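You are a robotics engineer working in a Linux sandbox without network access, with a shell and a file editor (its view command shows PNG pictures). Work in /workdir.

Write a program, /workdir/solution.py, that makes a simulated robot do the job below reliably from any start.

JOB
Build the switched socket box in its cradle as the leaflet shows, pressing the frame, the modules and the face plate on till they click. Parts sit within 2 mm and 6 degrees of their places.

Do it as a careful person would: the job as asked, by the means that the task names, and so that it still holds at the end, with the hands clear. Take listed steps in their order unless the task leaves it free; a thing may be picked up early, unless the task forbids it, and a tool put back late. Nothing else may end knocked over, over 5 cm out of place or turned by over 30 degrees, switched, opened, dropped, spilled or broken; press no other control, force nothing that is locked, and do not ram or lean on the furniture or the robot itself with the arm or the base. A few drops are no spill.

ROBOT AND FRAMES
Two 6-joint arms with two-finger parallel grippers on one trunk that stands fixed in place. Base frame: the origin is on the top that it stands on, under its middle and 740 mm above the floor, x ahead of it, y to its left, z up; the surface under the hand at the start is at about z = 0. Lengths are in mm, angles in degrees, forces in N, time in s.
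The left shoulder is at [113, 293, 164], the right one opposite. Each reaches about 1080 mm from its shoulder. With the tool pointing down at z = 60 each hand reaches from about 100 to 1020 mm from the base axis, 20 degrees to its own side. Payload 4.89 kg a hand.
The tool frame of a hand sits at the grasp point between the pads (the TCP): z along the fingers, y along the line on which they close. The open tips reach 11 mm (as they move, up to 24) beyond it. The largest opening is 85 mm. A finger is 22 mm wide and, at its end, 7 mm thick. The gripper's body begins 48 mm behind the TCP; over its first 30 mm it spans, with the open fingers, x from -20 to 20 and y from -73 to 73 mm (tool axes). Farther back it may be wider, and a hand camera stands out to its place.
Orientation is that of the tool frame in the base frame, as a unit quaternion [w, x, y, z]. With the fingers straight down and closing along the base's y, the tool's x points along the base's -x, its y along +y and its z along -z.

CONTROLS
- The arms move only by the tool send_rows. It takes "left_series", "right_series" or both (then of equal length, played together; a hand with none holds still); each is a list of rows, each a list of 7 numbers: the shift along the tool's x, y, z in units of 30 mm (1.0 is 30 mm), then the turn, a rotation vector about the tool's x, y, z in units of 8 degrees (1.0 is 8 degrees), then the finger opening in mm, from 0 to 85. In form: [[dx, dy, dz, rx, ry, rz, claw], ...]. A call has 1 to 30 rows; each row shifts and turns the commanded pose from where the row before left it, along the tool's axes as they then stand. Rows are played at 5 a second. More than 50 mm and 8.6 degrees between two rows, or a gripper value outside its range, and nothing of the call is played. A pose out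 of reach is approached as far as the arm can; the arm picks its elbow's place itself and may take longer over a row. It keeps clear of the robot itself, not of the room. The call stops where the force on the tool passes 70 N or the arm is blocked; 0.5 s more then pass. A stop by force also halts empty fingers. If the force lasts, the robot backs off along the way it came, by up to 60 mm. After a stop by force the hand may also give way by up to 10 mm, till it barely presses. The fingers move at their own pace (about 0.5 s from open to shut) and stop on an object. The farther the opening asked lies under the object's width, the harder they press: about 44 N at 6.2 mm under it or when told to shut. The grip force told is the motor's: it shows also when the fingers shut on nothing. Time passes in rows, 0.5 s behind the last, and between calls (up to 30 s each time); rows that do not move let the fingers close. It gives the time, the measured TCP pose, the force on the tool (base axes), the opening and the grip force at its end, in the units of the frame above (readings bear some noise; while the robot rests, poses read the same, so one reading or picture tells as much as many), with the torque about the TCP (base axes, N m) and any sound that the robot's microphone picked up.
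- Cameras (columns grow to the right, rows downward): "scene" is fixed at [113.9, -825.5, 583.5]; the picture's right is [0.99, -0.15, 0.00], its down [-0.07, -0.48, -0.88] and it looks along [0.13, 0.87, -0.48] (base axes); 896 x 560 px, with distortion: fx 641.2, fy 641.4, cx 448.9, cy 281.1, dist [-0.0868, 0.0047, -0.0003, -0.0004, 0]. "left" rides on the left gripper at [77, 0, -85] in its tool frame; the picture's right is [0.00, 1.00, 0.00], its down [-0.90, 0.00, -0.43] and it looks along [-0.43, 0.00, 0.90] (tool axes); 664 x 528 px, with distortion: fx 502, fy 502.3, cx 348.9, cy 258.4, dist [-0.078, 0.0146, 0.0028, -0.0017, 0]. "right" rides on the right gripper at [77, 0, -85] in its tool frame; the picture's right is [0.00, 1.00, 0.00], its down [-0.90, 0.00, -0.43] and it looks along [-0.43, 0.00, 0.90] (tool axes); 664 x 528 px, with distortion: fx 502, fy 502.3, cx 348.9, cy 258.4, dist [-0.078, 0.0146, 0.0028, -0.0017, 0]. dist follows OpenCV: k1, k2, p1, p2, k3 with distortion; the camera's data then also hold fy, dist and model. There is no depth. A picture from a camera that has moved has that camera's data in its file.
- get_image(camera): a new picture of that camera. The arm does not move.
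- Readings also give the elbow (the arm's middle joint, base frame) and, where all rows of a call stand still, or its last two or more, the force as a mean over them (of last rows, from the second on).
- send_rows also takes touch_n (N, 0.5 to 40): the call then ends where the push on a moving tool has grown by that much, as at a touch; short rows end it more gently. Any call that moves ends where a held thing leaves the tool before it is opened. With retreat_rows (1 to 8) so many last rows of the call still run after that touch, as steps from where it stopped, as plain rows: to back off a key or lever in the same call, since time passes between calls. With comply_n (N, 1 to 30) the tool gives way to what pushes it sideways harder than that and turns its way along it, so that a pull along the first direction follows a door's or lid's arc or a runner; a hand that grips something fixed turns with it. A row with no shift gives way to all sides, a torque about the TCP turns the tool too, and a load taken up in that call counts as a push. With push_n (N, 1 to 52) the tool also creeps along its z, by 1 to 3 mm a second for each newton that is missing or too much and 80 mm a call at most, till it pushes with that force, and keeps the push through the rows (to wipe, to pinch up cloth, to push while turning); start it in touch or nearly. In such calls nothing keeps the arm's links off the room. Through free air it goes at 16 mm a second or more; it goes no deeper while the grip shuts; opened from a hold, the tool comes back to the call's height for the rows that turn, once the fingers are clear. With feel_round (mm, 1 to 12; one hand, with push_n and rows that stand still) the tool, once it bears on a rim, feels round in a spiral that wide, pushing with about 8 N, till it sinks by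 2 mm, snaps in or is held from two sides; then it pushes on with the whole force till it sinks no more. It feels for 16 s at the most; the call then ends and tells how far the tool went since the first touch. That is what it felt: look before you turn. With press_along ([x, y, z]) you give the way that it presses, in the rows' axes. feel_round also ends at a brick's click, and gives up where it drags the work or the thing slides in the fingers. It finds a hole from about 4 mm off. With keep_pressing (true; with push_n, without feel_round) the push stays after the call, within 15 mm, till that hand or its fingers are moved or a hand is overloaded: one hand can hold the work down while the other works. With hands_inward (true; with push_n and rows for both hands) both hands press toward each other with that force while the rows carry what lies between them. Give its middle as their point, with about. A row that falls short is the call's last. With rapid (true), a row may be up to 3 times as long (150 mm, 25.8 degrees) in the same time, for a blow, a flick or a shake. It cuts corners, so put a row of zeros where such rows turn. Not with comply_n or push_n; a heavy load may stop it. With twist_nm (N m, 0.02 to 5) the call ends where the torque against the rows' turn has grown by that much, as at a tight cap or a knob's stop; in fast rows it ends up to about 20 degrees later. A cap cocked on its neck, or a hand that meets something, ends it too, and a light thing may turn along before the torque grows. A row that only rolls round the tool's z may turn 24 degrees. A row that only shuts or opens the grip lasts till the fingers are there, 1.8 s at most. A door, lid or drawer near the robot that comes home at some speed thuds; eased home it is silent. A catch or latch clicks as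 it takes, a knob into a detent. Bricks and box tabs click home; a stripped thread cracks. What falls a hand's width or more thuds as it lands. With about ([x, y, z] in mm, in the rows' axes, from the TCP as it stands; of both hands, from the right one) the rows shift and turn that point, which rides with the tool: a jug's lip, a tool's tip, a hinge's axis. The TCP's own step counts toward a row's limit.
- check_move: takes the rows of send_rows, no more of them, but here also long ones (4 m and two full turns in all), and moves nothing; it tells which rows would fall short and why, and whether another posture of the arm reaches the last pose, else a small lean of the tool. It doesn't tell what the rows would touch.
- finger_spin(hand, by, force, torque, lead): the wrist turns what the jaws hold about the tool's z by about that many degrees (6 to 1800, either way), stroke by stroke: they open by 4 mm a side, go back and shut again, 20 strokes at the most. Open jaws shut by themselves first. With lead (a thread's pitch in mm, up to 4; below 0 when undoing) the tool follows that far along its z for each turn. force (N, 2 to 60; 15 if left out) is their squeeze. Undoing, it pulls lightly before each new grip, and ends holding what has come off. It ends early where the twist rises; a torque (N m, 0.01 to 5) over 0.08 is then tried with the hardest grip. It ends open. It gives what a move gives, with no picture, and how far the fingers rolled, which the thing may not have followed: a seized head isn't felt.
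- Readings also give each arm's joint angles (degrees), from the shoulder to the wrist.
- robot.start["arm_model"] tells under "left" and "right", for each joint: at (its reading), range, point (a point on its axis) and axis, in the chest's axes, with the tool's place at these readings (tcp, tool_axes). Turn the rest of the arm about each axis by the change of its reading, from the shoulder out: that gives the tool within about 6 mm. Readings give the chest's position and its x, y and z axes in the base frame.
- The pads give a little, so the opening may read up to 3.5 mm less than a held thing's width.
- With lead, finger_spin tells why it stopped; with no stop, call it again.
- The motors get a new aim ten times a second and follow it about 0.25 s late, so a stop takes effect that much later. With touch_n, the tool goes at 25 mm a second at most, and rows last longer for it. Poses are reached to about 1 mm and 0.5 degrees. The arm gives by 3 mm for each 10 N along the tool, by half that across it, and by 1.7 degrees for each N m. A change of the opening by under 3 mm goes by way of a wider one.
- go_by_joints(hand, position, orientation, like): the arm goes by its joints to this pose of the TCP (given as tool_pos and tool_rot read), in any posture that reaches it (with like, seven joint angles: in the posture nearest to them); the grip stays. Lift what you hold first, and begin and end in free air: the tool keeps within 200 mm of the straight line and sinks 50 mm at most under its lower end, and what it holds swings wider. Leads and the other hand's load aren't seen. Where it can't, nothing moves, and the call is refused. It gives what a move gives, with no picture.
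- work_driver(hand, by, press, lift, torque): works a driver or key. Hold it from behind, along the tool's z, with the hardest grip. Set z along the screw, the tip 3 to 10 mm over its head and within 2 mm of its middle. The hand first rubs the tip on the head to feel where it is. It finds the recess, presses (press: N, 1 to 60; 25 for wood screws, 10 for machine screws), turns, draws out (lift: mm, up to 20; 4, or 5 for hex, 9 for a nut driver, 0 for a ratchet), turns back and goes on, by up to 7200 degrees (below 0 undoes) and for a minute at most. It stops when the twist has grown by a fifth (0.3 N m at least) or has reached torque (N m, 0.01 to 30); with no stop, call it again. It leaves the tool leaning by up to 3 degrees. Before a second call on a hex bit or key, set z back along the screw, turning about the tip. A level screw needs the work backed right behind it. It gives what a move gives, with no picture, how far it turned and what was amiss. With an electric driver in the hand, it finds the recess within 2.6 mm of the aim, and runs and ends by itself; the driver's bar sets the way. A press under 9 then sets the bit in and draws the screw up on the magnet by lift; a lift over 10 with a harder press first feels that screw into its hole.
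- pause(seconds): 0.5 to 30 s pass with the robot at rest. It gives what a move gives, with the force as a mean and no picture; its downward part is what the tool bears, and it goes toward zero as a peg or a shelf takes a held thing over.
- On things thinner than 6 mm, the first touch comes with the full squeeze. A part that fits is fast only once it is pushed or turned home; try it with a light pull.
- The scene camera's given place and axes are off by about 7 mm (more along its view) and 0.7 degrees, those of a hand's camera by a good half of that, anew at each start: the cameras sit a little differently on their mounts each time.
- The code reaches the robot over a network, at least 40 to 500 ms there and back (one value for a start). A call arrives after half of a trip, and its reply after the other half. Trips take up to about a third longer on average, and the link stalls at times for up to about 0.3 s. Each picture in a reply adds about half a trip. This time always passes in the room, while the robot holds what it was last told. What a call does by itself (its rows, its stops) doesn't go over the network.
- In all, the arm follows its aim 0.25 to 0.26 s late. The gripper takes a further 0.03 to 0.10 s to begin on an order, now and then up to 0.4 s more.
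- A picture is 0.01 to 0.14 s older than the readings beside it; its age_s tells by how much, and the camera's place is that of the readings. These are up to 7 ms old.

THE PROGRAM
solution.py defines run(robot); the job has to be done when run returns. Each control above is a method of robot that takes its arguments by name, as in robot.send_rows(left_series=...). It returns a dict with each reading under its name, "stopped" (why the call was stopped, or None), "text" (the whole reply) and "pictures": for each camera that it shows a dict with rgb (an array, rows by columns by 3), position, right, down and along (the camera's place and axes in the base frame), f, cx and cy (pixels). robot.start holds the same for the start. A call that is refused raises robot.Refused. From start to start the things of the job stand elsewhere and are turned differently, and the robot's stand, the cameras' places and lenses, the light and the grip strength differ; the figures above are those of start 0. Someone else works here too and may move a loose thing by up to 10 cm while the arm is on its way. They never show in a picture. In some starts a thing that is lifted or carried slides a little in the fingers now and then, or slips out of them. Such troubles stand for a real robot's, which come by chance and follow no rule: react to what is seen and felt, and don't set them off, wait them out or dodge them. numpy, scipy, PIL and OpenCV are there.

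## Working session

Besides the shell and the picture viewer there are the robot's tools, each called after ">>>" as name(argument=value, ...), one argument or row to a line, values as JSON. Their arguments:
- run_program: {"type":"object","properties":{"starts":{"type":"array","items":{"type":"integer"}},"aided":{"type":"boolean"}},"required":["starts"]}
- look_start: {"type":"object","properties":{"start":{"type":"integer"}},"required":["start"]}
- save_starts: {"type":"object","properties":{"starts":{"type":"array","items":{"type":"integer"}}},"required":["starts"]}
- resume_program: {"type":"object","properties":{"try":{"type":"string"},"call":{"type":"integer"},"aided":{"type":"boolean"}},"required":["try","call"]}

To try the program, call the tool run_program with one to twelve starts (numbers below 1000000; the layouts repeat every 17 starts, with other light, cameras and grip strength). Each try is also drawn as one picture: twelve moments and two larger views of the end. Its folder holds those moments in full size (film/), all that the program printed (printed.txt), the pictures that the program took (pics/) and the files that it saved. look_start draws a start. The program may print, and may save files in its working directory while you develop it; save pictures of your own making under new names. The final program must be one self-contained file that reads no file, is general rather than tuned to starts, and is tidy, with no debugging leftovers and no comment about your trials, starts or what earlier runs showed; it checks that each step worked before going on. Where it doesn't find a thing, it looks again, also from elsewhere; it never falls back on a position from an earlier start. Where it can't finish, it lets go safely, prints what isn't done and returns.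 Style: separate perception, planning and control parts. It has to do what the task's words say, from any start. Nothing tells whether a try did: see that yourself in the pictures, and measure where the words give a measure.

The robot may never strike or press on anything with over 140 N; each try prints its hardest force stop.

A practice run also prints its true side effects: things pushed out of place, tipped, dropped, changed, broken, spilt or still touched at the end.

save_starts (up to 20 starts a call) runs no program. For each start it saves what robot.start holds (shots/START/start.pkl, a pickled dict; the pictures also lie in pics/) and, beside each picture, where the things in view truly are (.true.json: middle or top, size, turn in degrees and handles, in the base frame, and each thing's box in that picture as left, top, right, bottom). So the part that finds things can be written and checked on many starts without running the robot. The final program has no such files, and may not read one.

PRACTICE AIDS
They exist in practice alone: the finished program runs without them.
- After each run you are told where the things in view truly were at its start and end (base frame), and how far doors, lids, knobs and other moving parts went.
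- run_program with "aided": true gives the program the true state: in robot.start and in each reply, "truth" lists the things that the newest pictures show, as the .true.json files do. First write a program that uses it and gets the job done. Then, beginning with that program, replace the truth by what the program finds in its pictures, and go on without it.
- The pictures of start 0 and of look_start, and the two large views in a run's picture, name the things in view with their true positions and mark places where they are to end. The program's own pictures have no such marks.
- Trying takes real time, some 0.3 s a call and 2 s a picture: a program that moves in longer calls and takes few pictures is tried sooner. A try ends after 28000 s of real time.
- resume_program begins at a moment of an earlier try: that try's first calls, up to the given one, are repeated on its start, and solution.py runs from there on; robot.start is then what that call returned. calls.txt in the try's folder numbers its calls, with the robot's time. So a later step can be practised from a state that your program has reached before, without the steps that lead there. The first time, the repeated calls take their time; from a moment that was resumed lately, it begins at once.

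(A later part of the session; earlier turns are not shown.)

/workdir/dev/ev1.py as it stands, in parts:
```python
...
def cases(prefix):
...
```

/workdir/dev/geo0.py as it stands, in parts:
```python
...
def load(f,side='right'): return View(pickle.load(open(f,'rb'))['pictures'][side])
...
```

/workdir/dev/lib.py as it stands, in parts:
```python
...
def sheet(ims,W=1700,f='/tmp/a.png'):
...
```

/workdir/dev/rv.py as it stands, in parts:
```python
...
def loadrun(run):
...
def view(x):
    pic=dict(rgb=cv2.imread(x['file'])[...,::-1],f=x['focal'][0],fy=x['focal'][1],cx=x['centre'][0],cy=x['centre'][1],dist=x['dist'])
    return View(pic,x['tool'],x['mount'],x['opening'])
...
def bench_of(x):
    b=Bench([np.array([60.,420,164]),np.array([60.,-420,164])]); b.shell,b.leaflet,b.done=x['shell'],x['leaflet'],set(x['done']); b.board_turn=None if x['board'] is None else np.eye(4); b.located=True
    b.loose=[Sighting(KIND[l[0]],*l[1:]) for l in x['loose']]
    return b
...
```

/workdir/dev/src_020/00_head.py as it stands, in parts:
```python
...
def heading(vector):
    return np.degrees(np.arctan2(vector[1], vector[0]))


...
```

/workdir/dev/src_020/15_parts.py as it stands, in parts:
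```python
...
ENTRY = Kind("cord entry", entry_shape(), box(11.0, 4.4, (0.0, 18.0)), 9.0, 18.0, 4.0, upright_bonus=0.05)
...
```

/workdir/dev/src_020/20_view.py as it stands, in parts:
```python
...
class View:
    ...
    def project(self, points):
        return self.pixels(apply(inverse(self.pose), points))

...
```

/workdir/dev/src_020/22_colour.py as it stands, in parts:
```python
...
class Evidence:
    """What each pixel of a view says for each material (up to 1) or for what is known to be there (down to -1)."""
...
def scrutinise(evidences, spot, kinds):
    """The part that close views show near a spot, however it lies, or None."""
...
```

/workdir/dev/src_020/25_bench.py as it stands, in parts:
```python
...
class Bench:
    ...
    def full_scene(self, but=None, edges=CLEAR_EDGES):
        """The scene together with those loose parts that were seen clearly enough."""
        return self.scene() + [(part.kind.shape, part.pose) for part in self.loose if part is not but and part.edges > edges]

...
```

View /workdir/runs/021_start138/film.png

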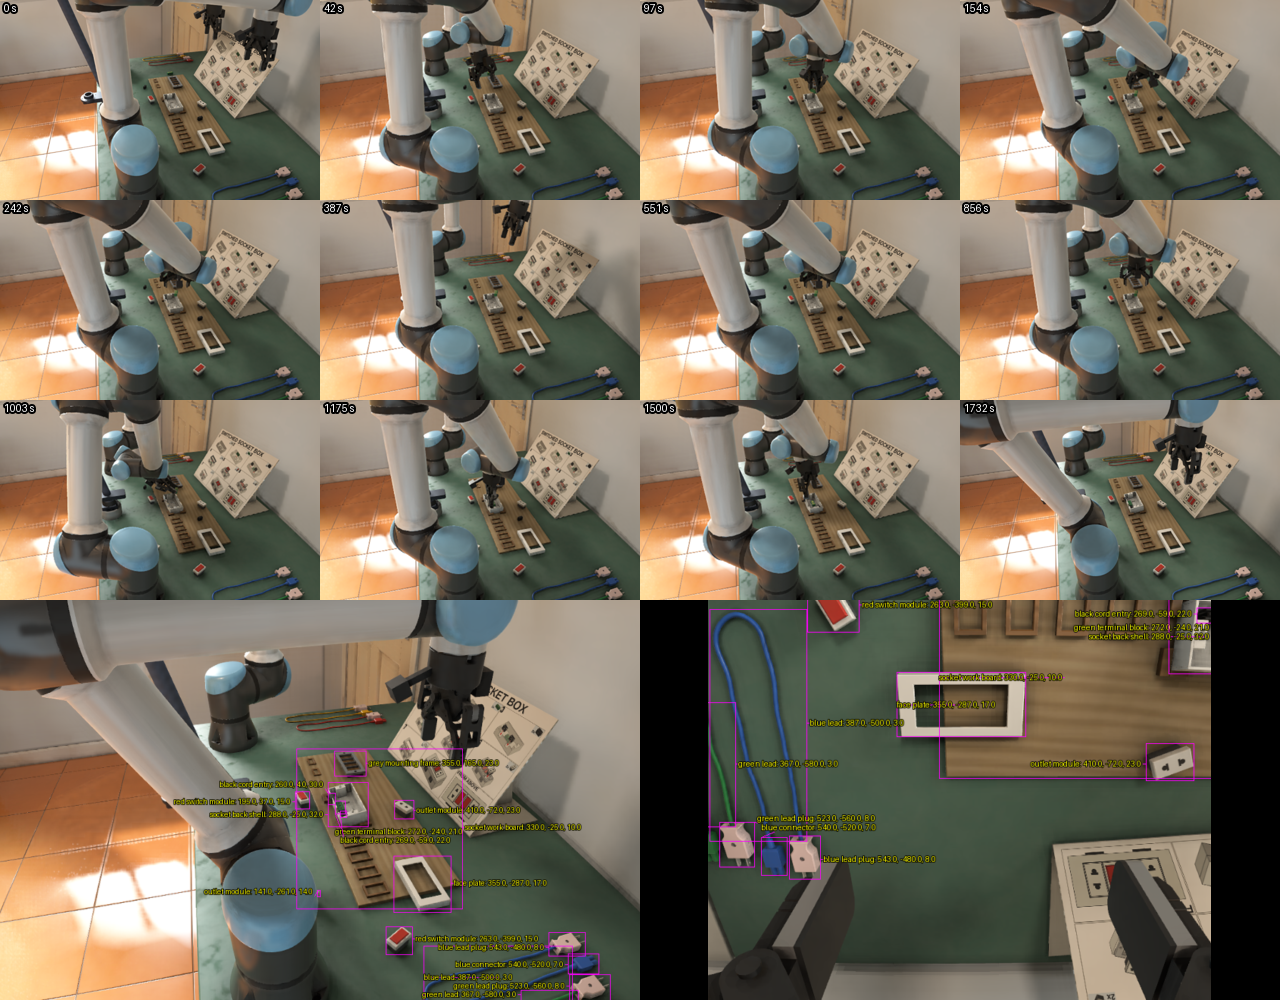

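```bash
cd /workdir/dev; cat src/22_colour.py | sed -n 130,369p
```

```text
    """How well a posed shape explains the colours (up to 1; small brass marks count extra), and the share of it in view."""
    view = evidence.view
    corners = view.project(apply(placed, shape.corners))
    scale = view.focal[0] / np.linalg.norm(apply(placed, shape.middle) - view.origin)
    low, high = corners.min(axis=0) - 4.0 * scale, corners.max(axis=0) + 4.0 * scale
    stride = max(np.sqrt(np.prod(high - low) / 3000.0), 1.0)
    grid = np.dstack(np.meshgrid(np.arange(low[0], high[0], stride), np.arange(low[1], high[1], stride)))
    pixels = grid.reshape(-1, 2)
    rays = view.rays(pixels)
    distances, materials = cast([(shape, placed)], view.origin, rays)[:2]
    columns, rows = np.clip(pixels + 0.5, 0, view.size - 1).astype(int).T
    covered, open_to_view = np.isfinite(distances), view.inside(pixels, 0.0) & ~evidence.hidden[rows, columns]
    shown = covered & open_to_view & (cast(evidence.scene, view.origin, rays)[0] > distances - 3.0)
    kernel = np.ones((2 * int(3.0 * scale / stride + 0.5) + 1,) * 2, np.uint8)
    around = cv2.dilate(covered.reshape(grid.shape[:2]).astype(np.uint8), kernel).ravel().astype(bool) & ~covered
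    spill = (around & open_to_view & np.where(evidence.on_white, evidence.striking, evidence.unexplained)[rows, columns]).sum()
    odds = evidence.odds[:, rows[shown], columns[shown]]
    due = odds[materials[shown], np.arange(shown.sum())]
    support = due - 0.5 * (odds[np.unique(shape.materials)].max(axis=0) - due)
    weights = np.where((BRASS in shape.materials) & ((materials[shown] == BRASS) | (odds[BRASS] > 0.35)), 3.0, 1.0)
    return float((support @ weights - 0.5 * spill) / max(weights.sum(), 10)), float(shown.sum() / max(covered.sum(), 1))


def level_under(scene, points, ceiling=300.0):
    """The height of the table, or of what is known to stand on it and ends below a ceiling, under points."""
    heights = np.zeros(len(points))
    for shape, placed in scene:
        above = apply(inverse(placed), np.c_[points[:, :2], np.full(len(points), ceiling)])
        heights = np.maximum(heights, ceiling - shape.cast(above, np.tile(-placed[2, :3], (len(points), 1)))[0])
    return heights


def support_level(scene, points, height):
    """The level on which a part rests whose middle is at about this height over these points."""
    return np.percentile(level_under(scene, points, max(height + 2.0, LOW_FIXTURES)), 80, method="lower")


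def set_down(scene, shape, placed, origin):
    """The pose moved along the line of sight from an origin till the shape rests on the scene."""
    middle = apply(placed, shape.middle)
    footprint = middle + 0.75 * (apply(placed, shape.sample(100)[0]) - middle)
    rise = support_level(scene, footprint, middle[2]) - apply(placed, shape.corners)[:, 2].min()
    return shift(*(rise * (origin - middle) / (origin - middle)[2])) @ placed


def spot_before(view, scene, pixel):
    """The point on a pixel's line of sight that lies a little before the known scene."""
    ray = view.rays([pixel])
    behind = min(cast(scene, view.origin, ray)[0][0], np.linalg.norm(view.on_level([pixel], 0.0) - view.origin))
    return view.origin + (behind - 10.0) * ray[0]


@dataclass(eq=False)
class Sighting:
    """A part as the pictures show it."""
    kind: Kind
    pose: np.ndarray
    colours: float
    edges: float
    share: float
    distance: float
    inspected: bool = False
    failures: int = 0

    @property
    def merit(self):
        """How well the pictures bear it out, with a little in favour of a part that stands upright."""
        return self.colours + self.edges + self.kind.upright_bonus * self.pose[2, 2]

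    @property
    def clarity(self):
        return self.merit * min(self.share / 0.9, 1.0) + 0.3 * (self.distance < 280.0) + 0.3 * self.inspected

    @property
    def middle(self):
        return apply(self.pose, self.kind.shape.middle)

    @property
    def tilt(self):
        return angle_between(self.pose[:3, 2], UP)


def blobs(evidence):
    """Patches of unexplained pixels that are big enough for a part, the biggest first: pixels and area in square mm."""
    view, found = evidence.view, []
    size = max(int(round(1.2 * view.focal[0] / view.origin[2])), 3)
    for mask in (evidence.unexplained, evidence.striking & evidence.on_white):
        mask = cv2.morphologyEx(mask.astype(np.uint8), cv2.MORPH_CLOSE, np.ones((2, 2), np.uint8))
        mask = cv2.morphologyEx(mask, cv2.MORPH_OPEN, np.ones((size, size), np.uint8))
        _, labels, stats, centres = cv2.connectedComponentsWithStats(cv2.dilate(mask, np.ones((size + 1, size + 1), np.uint8)))
        ranges = np.linalg.norm(view.on_level(centres, 15.0) - view.origin, axis=1)
        for label in np.flatnonzero(stats[:, 4] * (ranges / view.focal[0]) ** 2 > 70.0):
            pixels = np.argwhere((labels == label) & (mask > 0))[:, ::-1]
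            if label and len(pixels):
                found.append((pixels, len(pixels) * (ranges[label] / view.focal[0]) ** 2))
    return sorted(found, key=lambda blob: -blob[1])


def guesses(evidence, pixels, area, shape, rests):
    """For each way of lying, the rough pose at which a shape covers most of a blob, with the area covered."""
    view = evidence.view
    low, high = pixels.min(axis=0), pixels.max(axis=0)
    centre = (low + high) / 2
    spot = spot_before(view, evidence.scene, centre)
    level = support_level(evidence.scene, spot + box(4.0, 4.0, 0.0), spot[2])
    sight = view.origin - spot
    stride = int(max(3.5 * view.focal[0] / np.linalg.norm(sight), np.sqrt(np.prod(high - low + 1.0) / 200.0)))
    seeds = np.dstack(np.meshgrid(*[np.arange(-span, span + 1) for span in (high - low) // (2 * stride)])).reshape(-1, 2) * stride
    points, areas, materials = shape.sample(260)
    for rest in rests:
        height = level + apply(rest, shape.middle)[2]
        spot = view.on_level([centre], height)[0]
        yaws = np.arange(0.0, 180.0 if abs(rest[2, 2]) > 0.99 else 360.0, 7.5 if shape.half[0] > 30.0 else 15.0)
        poses = poses_around(shift(*spot[:2], level), np.c_[np.zeros((len(yaws), 5)), yaws]) @ rest
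        weights = np.maximum(unit(sight) @ poses[:, :3, :3] @ areas.T, 0.0)
        if weights.sum(axis=1).min() > 3.5 * area:
            continue
        indices = evidence.index(materials, view.project(points @ poses[:, :3, :3].transpose(0, 2, 1) + poses[:, None, :3, 3]))
        merits = np.array([evidence.odds.take(index[weight > 0.0] + (seeds @ (1, view.size[0]))[:, None], mode="clip")
                           @ weight[weight > 0.0] for index, weight in zip(indices, weights)])
        best, seed = np.unravel_index(merits.argmax(), merits.shape)
        if merits.max() > 0.15 * weights[best].sum():
            yield merits.max(), shift(*(view.on_level([centre + seeds[seed]], height)[0] - spot)) @ poses[best]


LYING_STILL = np.array([3.0, 3.0, 0.8, 0.4, 0.4, 10.0])
LYING_ASKEW = np.array([4.0, 4.0, 4.0, 12.0, 12.0, 10.0])
LYING_ANYHOW = np.array([7.0, 7.0, 9.0, 28.0, 28.0, 20.0])


def measure(evidences, kind, placed, sigmas, frame=None):
    """A part's pose in some views, first by its colours and then by its edges, with how well both agree."""
    views, scene = [evidence.view for evidence in evidences], evidences[0].scene
    rough = fit_colours(evidences, kind.shape, placed, sigmas, frame)
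    reach = np.linalg.norm(apply(rough, kind.shape.middle) - views[-1].origin)
    reaches = (5.0, 3.0, 2.0, 1.5) if reach < 280.0 else (3.0, 1.5)
    fitted, edges = fit_edges(views, kind.shape, rough, scene, placed, sigmas, reaches, frame)
    colours, shares = np.array([agreement(evidence, kind.shape, fitted) for evidence in evidences]).T
    return Sighting(kind, fitted, float(colours @ shares / max(shares.sum(), 0.4)), edges, float(shares.max()), reach)


def identify(evidence, pixels, area, kinds):
    """The parts that a blob may be, the likeliest first."""
    candidates = [(merit, kind, placed) for kind in kinds for merit, placed in guesses(evidence, pixels, area, kind.shape, kind.rests)]
    candidates.sort(key=lambda candidate: -candidate[0])
    sightings = []
    for merit, kind, placed in candidates[:5]:
        if merit > 0.65 * candidates[0][0]:
            placed = set_down(evidence.scene, kind.shape, placed, evidence.view.origin)
            sightings.append(measure([evidence], kind, placed, LYING_STILL))
    return sorted(sightings, key=lambda sighting: -sighting.merit)


def find_parts(view, scene, kinds, on_table):
    """All loose parts that a view shows in front of a known scene."""
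    found, tried = [], []
    for _ in range(3):
        evidence = Evidence(view, scene + [(sighting.kind.shape, sighting.pose) for sighting in found])
        evidence.scene, known = list(scene), len(found)
        for pixels, area in blobs(evidence):
            spot = view.on_level([pixels.mean(axis=0)], 15.0)[0]
            if area < 15000.0 and on_table(spot) and not any(np.linalg.norm(spot - other) < 5.0 for other in tried):
                tried.append(spot)
                found += [sighting for sighting in identify(evidence, pixels, area, kinds)[:1] if sighting.merit > 0.55]
        if len(found) == known:
            break
    return found


def scrutinise(evidences, spot, kinds):
    """The part that close views show near a spot, however it lies, or None."""
    starts = []
    for evidence in evidences:
        centre = evidence.view.project(spot)
        near = [(np.linalg.norm(pixels[::7] - centre, axis=1).min(), pixels, area) for pixels, area in blobs(evidence)]
        nearest = min([70.0] + [distance for distance, _, _ in near])
        found = [start for distance, pixels, area in near if distance < nearest + 10.0 for start in identify(evidence, pixels, area, kinds)]
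        starts += sorted((start for start in found if np.linalg.norm(start.middle - spot) < 60.0), key=lambda start: -start.merit)[:3]
    best = None
    for sigmas, handicap, good in ((LYING_STILL, 0.0, 0.0), (LYING_ASKEW, 0.09, np.inf), (LYING_ANYHOW, 0.12, 1.15)):
        if best is None or best[0] < good:
            for start in starts:
                sighting = measure(evidences, start.kind, start.pose, sigmas)
                if best is None or sighting.merit - handicap > best[0]:
                    best = (sighting.merit - handicap, sighting)


def find_box(view, shape):
    """The pose of the shell, with what is in it, in a view, or None. It may be turned the wrong way round."""
    evidence, kind, sightings = Evidence(view, []), Kind("box", shape), []
    for pixels, area in blobs(evidence):
        if 4000.0 < area < 25000.0:
            for _, placed in guesses(evidence, pixels, area, shape, [shift(z=BOARD_THICKNESS)]):
                sightings += [measure([evidence], kind, placed @ turn("z", flip), np.array([4.0, 4.0, 5.0, 0.4, 0.4, 5.0]))
                              for flip in (0.0, 180.0)]
    best = max(sightings, key=lambda sighting: sighting.clarity, default=None)
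    return best.pose if best is not None and best.clarity > 1.3 else None


def survey_box(views, shape, candidates, scene, mount):
    """The camera's pose in the tool frame and the box's pose, from views all round it and its rough poses; None if they disagree."""
    sigmas = np.array([7.0, 7.0, 5.0, 0.5, 0.5, 1.5])
    evidences = [Evidence(view, scene) for view in views]
    fits = max(([fit_edges([evidence.view], shape, fit_colours([evidence], shape, rough, sigmas), scene, rough, sigmas,
                           (10.0, 6.0, 4.0, 2.5, 1.5)) for evidence in evidences] for rough in candidates),
               key=lambda found: sum(edges for _, edges in found))
    clear = [(view, placed) for view, (placed, edges) in zip(views, fits) if edges > 0.4]
    if len(clear) < 3:
        return None
    mount, placed, edges = calibrate([view for view, _ in clear], shape, [placed for _, placed in clear], scene, mount)
    return (mount, placed) if edges > 0.4 else None


def board_turn(views, shell):
    """The board's pose in the shell's frame: the same or turned half round, whichever covers more wood."""
    def wood(turned):
        points = apply(shell @ turned, [(x, y, 0.0) for x in range(-270, 280, 20) for y in range(-50, 150, 10)])
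        seen = [(view, pixels[view.inside(pixels)].astype(int)) for view in views for pixels in [view.project(points)]]
        return sum(view.fits[WOOD, pixels[:, 1], pixels[:, 0]].sum() for view, pixels in seen)

    return max((np.eye(4), turn("z", 180.0)), key=wood)


def find_leaflet(view):
    """The pose of the leaflet's foot, a long straight border with the mat before it and paper behind, or None."""
    cell, fits = 3.0, material_fits(view)
    ground = np.dstack(np.meshgrid(np.arange(250.0, 750.0, cell), np.arange(-550.0, 550.0, cell), 0.0))
    pixels = view.project(ground).astype(np.float32)
    paper = cv2.remap(fits[[WHITE, GREY]].max(axis=0) - fits[MAT], pixels[..., 0], pixels[..., 1], cv2.INTER_LINEAR)
    offsets = np.dstack(np.meshgrid(np.arange(-40, 41) * cell, np.arange(-85, 86) * cell, 0.0))
    best = (0.45, None)
    for yaw in np.arange(-24.0, 25.0, 1.5):
        x, y, _ = np.moveaxis(apply(turn("z", -yaw), offsets), -1, 0)
        sheet = (x > 0.0) & (x < 12.0) & (np.abs(y) < 210.0)
        mat = (np.abs(x) < 12.0) & (np.abs(y) < 245.0) & ~sheet
        merits = cv2.filter2D(paper, -1, (sheet * 1.0 - mat) / (sheet.sum() + mat.sum()), borderType=cv2.BORDER_CONSTANT)
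        if merits.max() > best[0]:
            best = (merits.max(), shift(*ground[np.unravel_index(merits.argmax(), merits.shape)]) @ turn("z", yaw))
    return best[1]
```

```bash
cd /workdir/dev; cat rv.py; grep -h "examined" ../runs/0{13,17,18,21}_*/log.txt | grep -o "<cord entry [^>]* I>h[-0-9.]* TRUE  err\[[^]]*\] yaw[-0-9]* tilt[0-9]*" | sed -E 's/.*\] (t[0-9]+) .*(tilt[0-9]+)/\1 \2/' | sort | uniq -c
```

```text
from lib import *
import lib
def loadrun(run):
    d=glob.glob('/workdir/runs/%s*'%run)[0]
    f=open(d+'/views.pkl','rb'); L=[]
    while 1:
        try: L.append(pickle.load(f))
        except EOFError: break
    ps=sorted([p for p in glob.glob(d+'/pics/*.png') if not os.path.basename(p).startswith('000')], key=lambda p:int(os.path.basename(p).split('_')[0]))
    if len(ps)!=len(L): print('mismatch',len(ps),len(L))
    for x,p in zip(L,ps): x['file']=p
    return {x['n']:x for x in L}
def view(x):
    pic=dict(rgb=cv2.imread(x['file'])[...,::-1],f=x['focal'][0],fy=x['focal'][1],cx=x['centre'][0],cy=x['centre'][1],dist=x['dist'])
    return View(pic,x['tool'],x['mount'],x['opening'])
KIND={k.name:k for k in (TERMINAL,ENTRY,FRAME,SWITCH,OUTLET,PLATE)}
def bench_of(x):
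    b=Bench([np.array([60.,420,164]),np.array([60.,-420,164])]); b.shell,b.leaflet,b.done=x['shell'],x['leaflet'],set(x['done']); b.board_turn=None if x['board'] is None else np.eye(4); b.located=True
    b.loose=[Sighting(KIND[l[0]],*l[1:]) for l in x['loose']]
    return b
if __name__=='__main__':
    R=loadrun(sys.argv[1]); ims=[]
    for n in sys.argv[2:]:
        im=cv2.imread(R[int(n)]['file'])[...,::-1].copy(); cv2.putText(im,n,(5,20),0,.7,(255,255,0),2); ims.append(im)
    sheet(ims,W=664*min(len(ims),3 if len(ims)>4 else 2))
     98 t0 tilt0
      1 t0 tilt137
      7 t0 tilt180
      2 t1 tilt0
      1 t1 tilt180
      4 t102 tilt101
      1 t104 tilt101
      1 t105 tilt101
      1 t133 tilt45
      1 t136 tilt45
      1 t140 tilt140
      1 t180 tilt0
      1 t2 tilt0
      1 t30 tilt90
      2 t43 tilt90
      1 t49 tilt90
      1 t58 tilt44
      1 t72 tilt52
      1 t79 tilt90
      1 t8 tilt0
      1 t8 tilt8
      1 t82 tilt83
      1 t83 tilt83
      1 t83 tilt90
      1 t84 tilt90
      1 t87 tilt101
      1 t88 tilt44
      3 t88 tilt90
      2 t89 tilt90
     47 t90 tilt90
      1 t92 tilt100
      2 t92 tilt90
      1 t93 tilt101
      1 t94 tilt101
      2 t94 tilt90
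      2 t98 tilt92
```

```bash
cd /workdir/dev; cat > e1.py <<'E'
from rv import *
def crop(x,spot,r=22,W=330):
    v=view(x); c=v.project(np.array(spot,float)); s=v.focal[0]/np.linalg.norm(np.array(spot)-v.origin)
    im=cv2.imread(x['file'])[...,::-1]; k=W/(2*r*s)
    M=np.array([[k,0,W/2-k*c[0]],[0,k,W/2-k*c[1]]])
    o=cv2.warpAffine(im,M,(W,W),flags=cv2.INTER_CUBIC)
    return (255*(o/255.)**.6).astype(np.uint8)
if __name__=='__main__':
    R=loadrun('021_start138')
    ims=[crop(R[n],s) for n,s in [(846,(350,-29,18)),(849,(350,-29,18)),(714,(348,-28,17)),(717,(348,-28,17)),(681,(368,-154,17)),(684,(368,-154,17)),(744,(301,-67,21)),(747,(301,-67,21))]]
    sheet(ims,W=330*4)
E
python3 e1.py; cat src/20_view.py | sed -n 60,182p
```

```text
    def on_level(self, pixels, height):
        """Where the rays of pixels come down to a height."""
        rays = self.rays(pixels)
        return self.origin + rays * (height - self.origin[2]) / np.minimum(rays[:, 2:], -0.05)

    def inside(self, pixels, border=3.0):
        return np.all((pixels > border) & (pixels < self.size - 1 - border), axis=-1)

    def colours(self, pixels):
        pixels = pixels.astype(np.float32)
        return cv2.remap(self.rgb, pixels[..., 0], pixels[..., 1], cv2.INTER_LINEAR, borderMode=cv2.BORDER_REPLICATE)


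class Contour:
    """The edges of a shape that should show in a view, and where they are found in it."""

    def __init__(self, view, shape, placed, scene):
        self.view = view
        points, directions = shape.edges
        world = apply(placed, points)
        pixels = view.project(world)
        tangents = unit(view.project(apply(placed, points + 0.1 * directions)) - pixels)
        normals = tangents[:, ::-1] * (-1.0, 1.0)
        shown = np.flatnonzero(view.inside(pixels))
        expected = np.zeros((len(shown), 3))
        if len(shown):
            ranges = np.linalg.norm(world[shown] - view.origin, axis=1)
            everything = [(shape, placed), view.fingers, *scene]
            sides = [cast(everything, view.origin, view.rays(pixels[shown] + side * normals[shown])) for side in (-1.2, 1.2)]
            distances, materials, faces, owners = (np.array(column) for column in zip(*sides))
            offsets = np.minimum(distances, 5000.0) - ranges
            own = ((owners == 0) & (np.abs(offsets) < 2.5)).any(axis=0) & (offsets > -2.5).all(axis=0)
            shades = (0.75 + 0.25 * faces[..., 2]) * np.where((offsets > 3.0) & (owners == 0), 0.8, 1.0)
            looks = LOOKS[materials] * shades[..., None]
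            expected = looks[1] - looks[0]
            distinct = np.linalg.norm(expected, axis=1) > 0.12 * np.linalg.norm(looks, axis=2).max(axis=0)
            kept = own & distinct & (materials != UNKNOWN).all(axis=0)
            shown, expected = shown[kept], expected[kept]
        self.points, self.normals, self.expected = points[shown], normals[shown], unit(expected)
        self.found, self.weights = pixels[shown], np.zeros(len(shown))

    def search(self, placed, reach):
        """Looks across each edge, so many pixels far, for the best change of colour."""
        if not len(self.points):
            return
        pixels = self.view.project(apply(placed, self.points))
        steps = np.arange(-reach - 1.5, reach + 1.6, 0.5)
        lines = pixels[:, None] + self.normals[:, None] * steps[:, None]
        along = self.normals[:, None, ::-1] * (-1.0, 1.0)
        profiles = sum(self.view.colours(lines + side * along) for side in (-1.5, 0.0, 1.5)) / 3
        changes, steps = profiles[:, 2:] - profiles[:, :-2], steps[1:-1]
        strength = np.linalg.norm(changes, axis=2)
        agreement = 0.6 + 0.4 * (unit(changes) * self.expected[:, None]).sum(axis=2)
        peaks = np.zeros_like(strength)
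        peaks[:, 1:-1] = (strength[:, 1:-1] >= strength[:, :-2]) & (strength[:, 1:-1] > strength[:, 2:])
        merits = peaks * np.sqrt(strength) * agreement * np.exp(-0.5 * (steps / reach) ** 2)
        rows, best = np.arange(len(pixels)), np.clip(merits.argmax(axis=1), 1, len(steps) - 2)
        before, peak, after = (strength[rows, best + i] for i in (-1, 0, 1))
        offsets = steps[best] + 0.25 * np.clip((before - after) / np.minimum(before - 2 * peak + after, -1e-6), -1.0, 1.0)
        brightness = profiles[rows, best + 1].mean(axis=1)
        self.found = pixels + self.normals * offsets[:, None]
        self.weights = peaks[rows, best] * agreement[rows, best] * np.clip((peak - 1.0) / (3.0 + 0.07 * brightness), 0.0, 1.0)

    def misses(self, to_camera):
        """How many pixels each edge lies off what was found, with the shape at a pose in the camera's frame."""
        return ((self.view.pixels(apply(to_camera, self.points)) - self.found) * self.normals).sum(axis=1)


def solve(misses, weights, start, priors, tolerance, rounds=3):
    """Robust least squares: the values for which the weighted misses (pixels) and the priors (sigmas) are smallest."""
    values = np.array(start, float)
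    for _ in range(rounds):
        errors, pulls = misses(values), priors(values)
        nudged = values + 0.01 * np.eye(len(values))
        slopes = np.array([misses(other) - errors for other in nudged]).T / 0.01
        prior_slopes = np.array([priors(other) - pulls for other in nudged]).T / 0.01
        step = np.zeros(len(values))
        for _ in range(4):
            trust = weights / (1.0 + ((errors + slopes @ step) / tolerance) ** 2) ** 2 / (2.0 * tolerance) ** 2
            information = slopes.T @ (slopes * trust[:, None]) + prior_slopes.T @ prior_slopes
            step = -np.linalg.solve(information, slopes.T @ (trust * errors) + prior_slopes.T @ pulls)
        values += step
    return values


def fit_edges(views, shape, placed, scene, prior, sigmas, reaches=(6.0, 4.0, 2.5, 1.5), frame=None):
    """The pose at which a shape's edges match the views. The prior's sigmas hold along the axes of the given frame."""
    pivot = pose(None if frame is None else frame[:3, :3], apply(prior, shape.middle))
    local = inverse(pivot) @ prior
    values = untwist(inverse(pivot) @ placed @ inverse(local))
    for reach in reaches:
        contours = [Contour(view, shape, placed, scene) for view in views]
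        for contour in contours:
            contour.search(placed, reach)
        cameras = [inverse(view.pose) @ pivot for view in views]

        def misses(vector):
            moved = twist(vector) @ local
            return np.concatenate([contour.misses(camera @ moved) for contour, camera in zip(contours, cameras)])

        weights = np.concatenate([contour.weights for contour in contours])
        values = solve(misses, weights, values, lambda vector: vector / sigmas, reach / 2.0, 2)
        placed = pivot @ twist(values) @ local
    return placed, float((weights * (np.abs(misses(values)) < 1.0)).sum() / max(len(weights), 20))


def calibrate(views, shape, poses, scene, mount):
    """The camera's true pose in the tool frame and the pose of a shape on the board, from its pose as each view shows it."""
    placed, values = on_board(poses[0]), np.zeros(12)
    sigmas = np.array([5.0, 5.0, 5.0, 0.25, 0.25, 0.2, 20.0, 20.0, 0.05, 0.03, 0.03, 10.0])
    for tolerance in (30.0, 8.0, 2.0, 1.0, 0.7):
        contours = [Contour(view, shape, seen, scene) for view, seen in zip(views, poses)]
        for contour, seen in zip(contours, poses):
            contour.search(seen, 2.0)

        def misses(vector):
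            camera, moved = mount @ twist(vector[:6]), placed @ twist(vector[6:])
            return np.concatenate([contour.misses(inverse(contour.view.tool @ camera) @ moved) for contour in contours])

        weights = np.concatenate([contour.weights for contour in contours])
        values = solve(misses, weights, values, lambda vector: vector / sigmas, tolerance)
    return mount @ twist(values[:6]), placed @ twist(values[6:]), float((weights * (np.abs(misses(values)) < 1.0)).mean())
```

View /tmp/a.png

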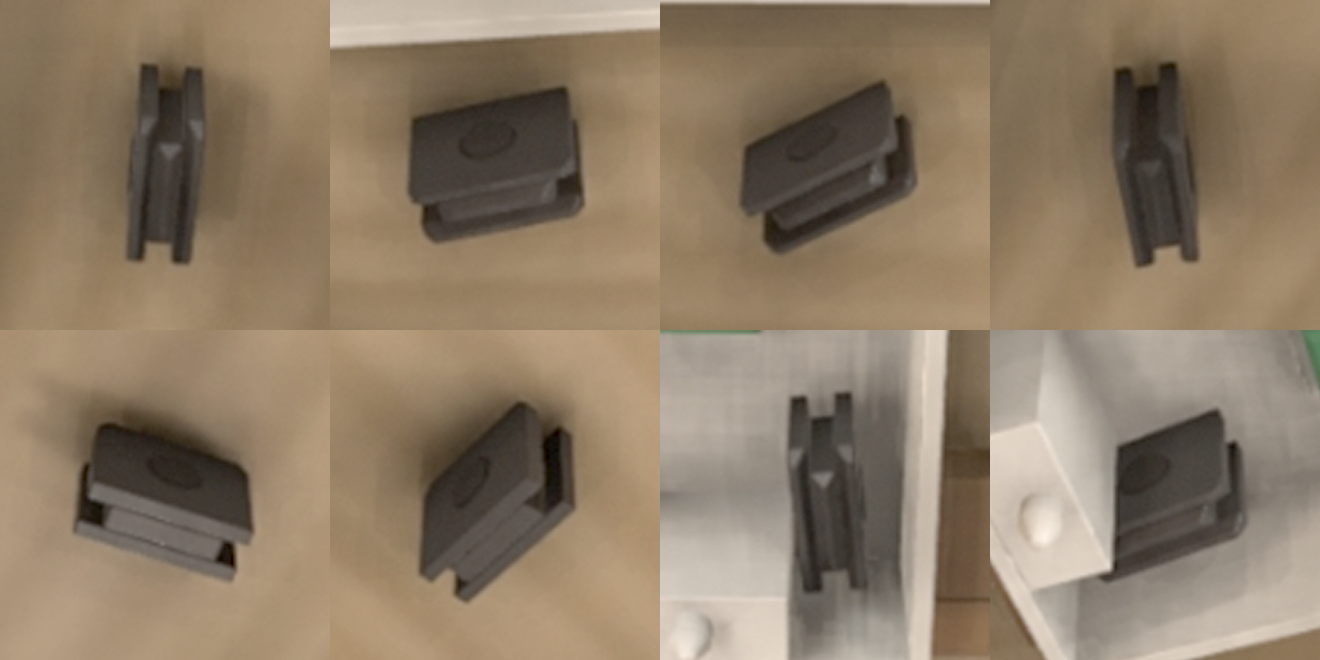

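```bash
cd /workdir/dev; cat > e2.py <<'E'
# collects examinations of entries with the truth
from ev1 import *
out=[]
for pre in ('013','017','018','021'):
    for run,xs,spot,t in cases(pre):
        if t is not None and t['name']=='black cord entry': out.append((run,xs,spot,t))
pickle.dump(out,open('/tmp/entries.pkl','wb')); print(len(out)); print(out[0][3])
import collections; print(collections.Counter(round(c[3]['tilt']/30)*30 for c in out))
from e1 import crop
ims=[]
for run,xs,spot,t in out:
    if t['tilt']<5:
        for x in xs:
            d=view(x).origin-t['centre']; 
            if abs(np.sin(np.radians(heading(d)-t['yaw'])))<.5: ims.append(crop(x,t['centre'],16,160))
print(len(ims)); sheet(ims[:40],W=160*8)
E
python3 e2.py
```

```text
149
{'name': 'black cord entry', 'centre': [322.0, 173.0, 18.0], 'size': [22.0, 9.0, 18.0], 'yaw': -129.0, 'tilt': 0, 'foot_top_z': [9.0, 27.0]}
Counter({0: 105, 90: 32, 180: 8, 60: 3, 150: 1})
79
```

View /tmp/a.png

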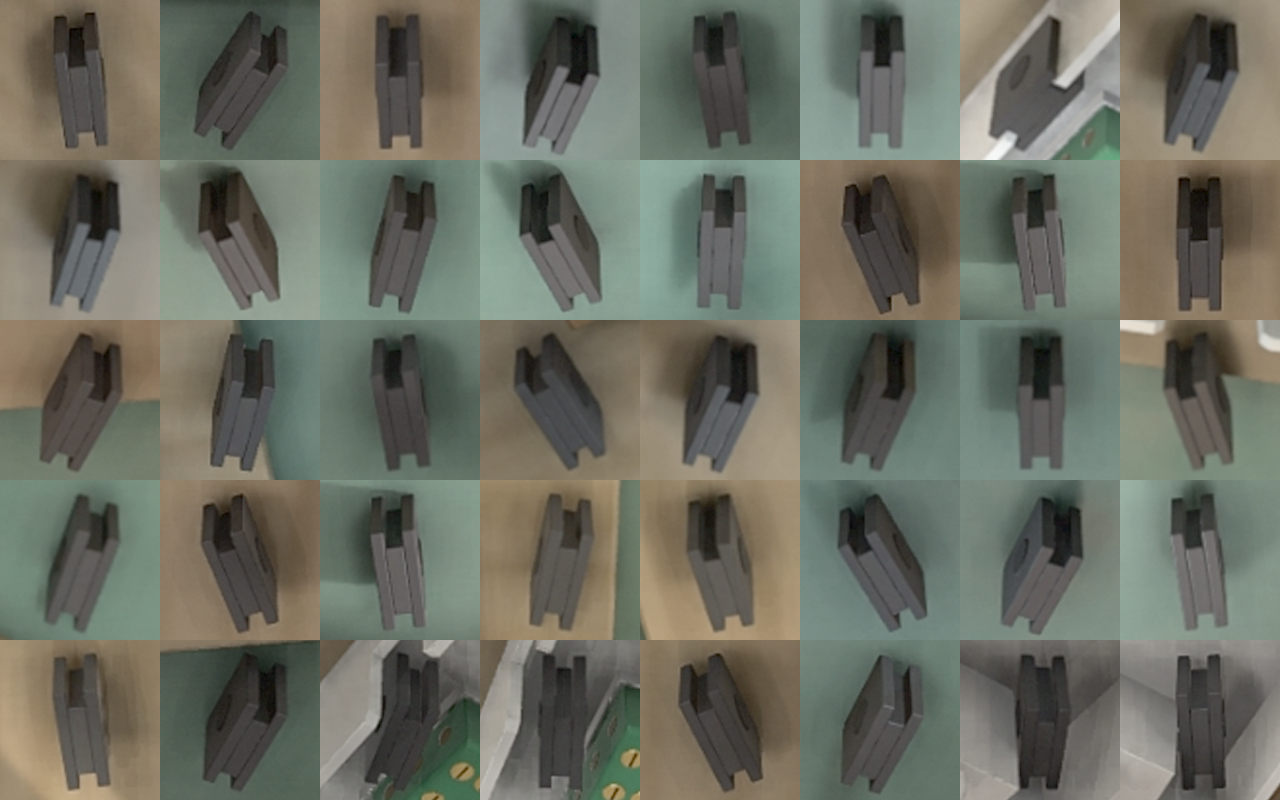

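```bash
cd /workdir/dev; sed -n 1,60p src/20_view.py; sed -n 1,128p src/22_colour.py | cut -c1-160; cat > e3.py <<'E'
from ev1 import *
out=pickle.load(open('/tmp/entries.pkl','rb')); res=[]
k,n=map(int,sys.argv[1].split('/'))
for i,(run,xs,spot,t) in list(enumerate(out))[k::n]:
    b=bench_of(xs[-1]); b.loose=[p for p in b.loose if np.linalg.norm(p.middle-spot)>25 and p.edges>.45]
    s=scrutinise([Evidence(view(x),b.full_scene()) for x in xs],spot,[ENTRY])
    if s is not None and np.linalg.norm(s.middle-t['centre'])<2.5: res.append((i,s.pose,s.edges))
pickle.dump(res,open('/tmp/entries_%d.pkl'%k,'wb'))
E
time ./two.sh e3.py
```

```text
# ======================================================================================
# Perception: pictures and edges
# ======================================================================================

LOOKS = np.array([[75, 108, 88], [150, 122, 80], [110, 76, 48], [205, 205, 205], [125, 130, 140],
                  [40, 40, 42], [185, 48, 42], [45, 112, 55], [150, 105, 45], [60, 60, 60]], float)


def stated_pose(picture):
    left, _, right = np.linalg.svd(np.array([picture["right"], picture["down"], picture["along"]]).T)
    return pose(left @ right, picture["position"])


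@lru_cache(maxsize=None)
def finger_shape(opening):
    """What hides the scene from a hand's own camera, in the tool frame."""
    tip, inner = tip_depth(opening), opening / 2
    pad = box(11.3, (inner - 0.2, inner + 7.0), (tip - 39.0, tip + 0.3))
    bracket = box(12.0, (inner + 2.0, inner + 15.0), (tip - 45.0, tip - 4.0))
    links = np.vstack([box(20.0, (inner - 3.0, inner + 26.0), (tip - 60.0, tip - 33.0)), box(20.0, (10.0, 50.0 + 0.35 * opening), (-70.0, -45.0))])
    return Shape(mirrored([(pad, UNKNOWN), (bracket, UNKNOWN), (links, UNKNOWN)], 1))


class View:
    """A picture from a hand's camera, with the place from which it was taken."""

    def __init__(self, picture, tool, mount, opening):
        self.rgb = cv2.GaussianBlur(picture["rgb"][..., :3].astype(np.float32), (0, 0), 0.7)
        self.size = np.array(self.rgb.shape[1::-1])
        self.focal = np.array([picture["f"], picture.get("fy", picture["f"])])
        self.centre = np.array([picture["cx"], picture["cy"]])
        self.distortion = np.array(picture.get("dist", np.zeros(5)), float)
        self.tool, self.pose = tool, tool @ mount
        self.fingers = (finger_shape(round(opening)), tool)
        self.fits = None

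    @property
    def origin(self):
        return self.pose[:3, 3]

    def pixels(self, local):
        """The pixels of points given in the camera's frame."""
        depth = np.maximum(local[..., 2], 1.0)
        x, y = np.clip(local[..., 0] / depth, -1.5, 1.5), np.clip(local[..., 1] / depth, -1.5, 1.5)
        k1, k2, p1, p2, k3 = self.distortion
        square = x * x + y * y
        gain = 1.0 + square * (k1 + square * (k2 + square * k3))
        bent = [x * gain + 2 * p1 * x * y + p2 * (square + 2 * x * x), y * gain + p1 * (square + 2 * y * y) + 2 * p2 * x * y]
        return np.stack(bent, axis=-1) * self.focal + self.centre

    def project(self, points):
        return self.pixels(apply(inverse(self.pose), points))

    def rays(self, pixels):
        matrix = np.array([[self.focal[0], 0.0, self.centre[0]], [0.0, self.focal[1], self.centre[1]], [0.0, 0.0, 1.0]])
        flat = cv2.undistortPoints(np.asarray(pixels, float).reshape(-1, 1, 2), matrix, self.distortion).reshape(-1, 2)
        return unit(np.c_[flat, np.ones(len(flat))]) @ self.pose[:3, :3].T



# ======================================================================================
# Perception: colours, and finding things by them
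# ======================================================================================

# Per material, its looks in light, shade and glare: log brightness, log red/green, log blue/green, and their spreads.
TINTS = np.array([
    (MAT, 4.57, -0.21, -0.14, 0.16, 0.035, 0.025), (MAT, 4.10, -0.21, -0.16, 0.40, 0.045, 0.035),
    (MAT, 4.75, -0.13, -0.15, 0.14, 0.040, 0.025), (WOOD, 4.72, 0.17, -0.28, 0.18, 0.030, 0.035),
    (WOOD, 4.25, 0.19, -0.31, 0.40, 0.035, 0.045), (WOOD, 4.55, 0.00, -0.22, 0.25, 0.100, 0.035),
    (BROWN, 4.15, 0.28, -0.37, 0.45, 0.050, 0.060), (BROWN, 4.85, 0.24, -0.26, 0.20, 0.050, 0.050),
    (WHITE, 5.32, 0.03, -0.04, 0.17, 0.025, 0.025), (WHITE, 4.85, 0.04, -0.06, 0.30, 0.045, 0.040),
    (GREY, 4.80, 0.00, 0.00, 0.13, 0.022, 0.022), (GREY, 4.35, 0.02, -0.02, 0.30, 0.040, 0.040),
    (DARK, 3.85, 0.04, -0.03, 0.22, 0.040, 0.035), (DARK, 3.30, 0.04, -0.07, 0.42, 0.075, 0.065),
    (DARK, 4.35, 0.04, -0.04, 0.35, 0.050, 0.050),
    (RED, 4.25, 1.03, -0.17, 0.30, 0.120, 0.060), (RED, 4.90, 0.60, -0.14, 0.30, 0.170, 0.060),
    (GREEN, 4.40, -0.58, -0.40, 0.22, 0.120, 0.045), (GREEN, 3.70, -0.63, -0.43, 0.35, 0.140, 0.060),
    (BRASS, 4.80, 0.21, -0.62, 0.30, 0.090, 0.130), (BRASS, 4.30, 0.25, -0.90, 0.30, 0.130, 0.150)], np.float32)
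SHADE_BRIGHTNESS = (3.85, 4.15, 4.5, 4.7)     # white in the deep shade inside the shell


def tint_likelihood(tints, row):
    distance = np.square((tints - row[1:4]) / row[4:]) @ np.ones(3, np.float32)
    return np.square(1.0 / np.square(1.0 + distance / 6.0)) / row[4:].prod()


def material_fits(view):
    """For each material and pixel, how well the colour fits, from 0 to 1. The mat and the board give the white balance."""
    logs = np.log(view.rgb + 6.0)
    tints = np.dstack([logs.mean(axis=2), logs[..., 0] - logs[..., 1], logs[..., 2] - logs[..., 1]])
    samples, references = tints[::8, ::8].reshape(-1, 3), TINTS[(0, 3), 1:4]
    cast_of_light = np.zeros(3, np.float32)
    for spread in (0.09, 0.07, 0.05, 0.04, 0.04):
        offsets = samples[:, None] - references - cast_of_light
        weights = np.exp(-0.5 * np.square(offsets / (0.4, spread, spread)).sum(axis=2))
        cast_of_light += (offsets * weights[..., None]).sum(axis=(0, 1)) / (weights.sum() + 20.0)
    tints -= cast_of_light
    likelihoods = np.zeros((SHADE + 1, *tints.shape[:2]), np.float32)
    likelihoods[UNKNOWN] = 2.0
    for row in TINTS:
        likelihoods[int(row[0])] += tint_likelihood(tints, row)
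    fits = np.sqrt(likelihoods / likelihoods.max(axis=0))
    fits[SHADE] = fits[[GREY, DARK]].max(axis=0) * np.interp(tints[..., 0], SHADE_BRIGHTNESS, (0.0, 1.0, 1.0, 0.0))
    return fits


def outline(view, points):
    """The pixel polygon of a convex solid, or None if it lies behind the camera."""
    local = apply(inverse(view.pose), points)
    if np.ptp(local, axis=0).max() > 70.0:
        shares = np.linspace(0.0, 1.0, 9)[:, None, None, None]
        local = (shares * local[:, None] + (1.0 - shares) * local).reshape(-1, 3)
    local = local[local[:, 2] > 10.0]
    return cv2.convexHull(view.pixels(local).round().astype(np.int32)) if len(local) > 2 else None


class Evidence:
    """What each pixel of a view says for each material (up to 1) or for what is known to be there (down to -1)."""

    def __init__(self, view, scene):
        self.view, self.scene = view, list(scene)
        if view.fits is None:
            view.fits = material_fits(view)
        expected = np.zeros(view.fits.shape, np.uint8)
        expected[:BROWN + 1] = 1
        for shape, placed in self.scene + [view.fingers]:
            margin = 1.5 * view.focal[0] / max(np.linalg.norm(apply(placed, shape.middle) - view.origin), 130.0)
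            for points, material in shape.solids:
                polygon = outline(view, apply(placed, points)) if material > BROWN else None
                if polygon is not None:
                    cv2.fillConvexPoly(expected[material], polygon, 1)
                    cv2.polylines(expected[material], [polygon], True, 1, 1 if material == UNKNOWN else int(2 * margin) + 1)
        self.hidden = expected[UNKNOWN] > 0
        expected[UNKNOWN], expected[SHADE] = 1, expected[WHITE]
        self.odds = (view.fits - (view.fits * expected).max(axis=0)) * ~self.hidden
        self.odds[:, (0, -1)] = self.odds[:, :, (0, -1)] = 0.0
        self.unexplained = self.odds[WHITE:UNKNOWN].max(axis=0) > 0.35
        self.striking = self.odds[DARK:UNKNOWN].max(axis=0) > 0.35
        self.on_white = expected[WHITE] > 0

    def index(self, materials, pixels):
        """Where the odds of materials at pixels lie in the flattened array."""
        width, height = self.view.size
        columns = np.minimum(np.maximum(pixels[..., 0] + 0.5, 0.0), width - 1.0).astype(np.int32)
        rows = np.minimum(np.maximum(pixels[..., 1] + 0.5, 0.0), height - 1.0).astype(np.int32)
        return (materials * height + rows) * width + columns

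    def at(self, materials, pixels):
        return self.odds.take(self.index(materials, pixels))


def poses_around(pivot, vectors):
    """The pivot's pose after each of many shifts and turns along its own axes."""
    moves = np.tile(np.eye(4), (len(vectors), 1, 1))
    moves[:, :3, :3], moves[:, :3, 3] = Rotation.from_rotvec(vectors[:, 3:], degrees=True).as_matrix(), vectors[:, :3]
    return pivot @ moves


def fit_colours(evidences, shape, placed, sigmas, frame=None, rounds=7):
    """The pose, within about these sigmas along the given frame's axes, at which a shape covers its colours best."""
    random = np.random.default_rng(0)
    pivot = pose(None if frame is None else frame[:3, :3], apply(placed, shape.middle))
    points, areas, materials = shape.sample(600)
    points, areas = apply(placed, points), areas @ placed[:3, :3].T
    shown = []
    for evidence in evidences:
        sights = points - evidence.view.origin
        ranges, facing = np.linalg.norm(sights, axis=1), -(unit(sights) * unit(areas)).sum(axis=1)
        distances = cast([(shape, placed), *evidence.scene], evidence.view.origin, unit(sights))[0]
        shown.append(np.where(facing > 0.0, distances > ranges - 4.0, facing > -0.3))
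    points, areas = apply(inverse(pivot), points), areas @ pivot[:3, :3]
    mean, spread = np.zeros(6), np.array(sigmas, float)
    for _ in range(rounds):
        vectors = mean + spread * random.standard_normal((100, 6))
        merits = np.zeros(len(vectors))
        for evidence, keep in zip(evidences, shown):
            to_camera = inverse(evidence.view.pose) @ poses_around(pivot, vectors)
            turned = to_camera[:, :3, :3].transpose(0, 2, 1)
            local = points[keep] @ turned + to_camera[:, None, :3, 3]
            weights = np.maximum(-((areas[keep] @ turned) * local).sum(axis=2), 0.0) / np.maximum(local[..., 2], 50.0) ** 3
            merits += (weights * evidence.at(materials[keep], evidence.view.pixels(local))).sum(axis=1)
        merits -= 0.004 * np.abs(merits).max() * np.square(vectors / np.maximum(sigmas, 1e-6)).sum(axis=1)
        best = vectors[np.argsort(-merits)[:12]]
        mean, spread = best.mean(axis=0), 0.35 * spread + 0.75 * best.std(axis=0)
    return pivot @ twist(mean) @ inverse(pivot) @ placed


real	4m13.722s
user	8m0.898s
sys	0m3.471s
```

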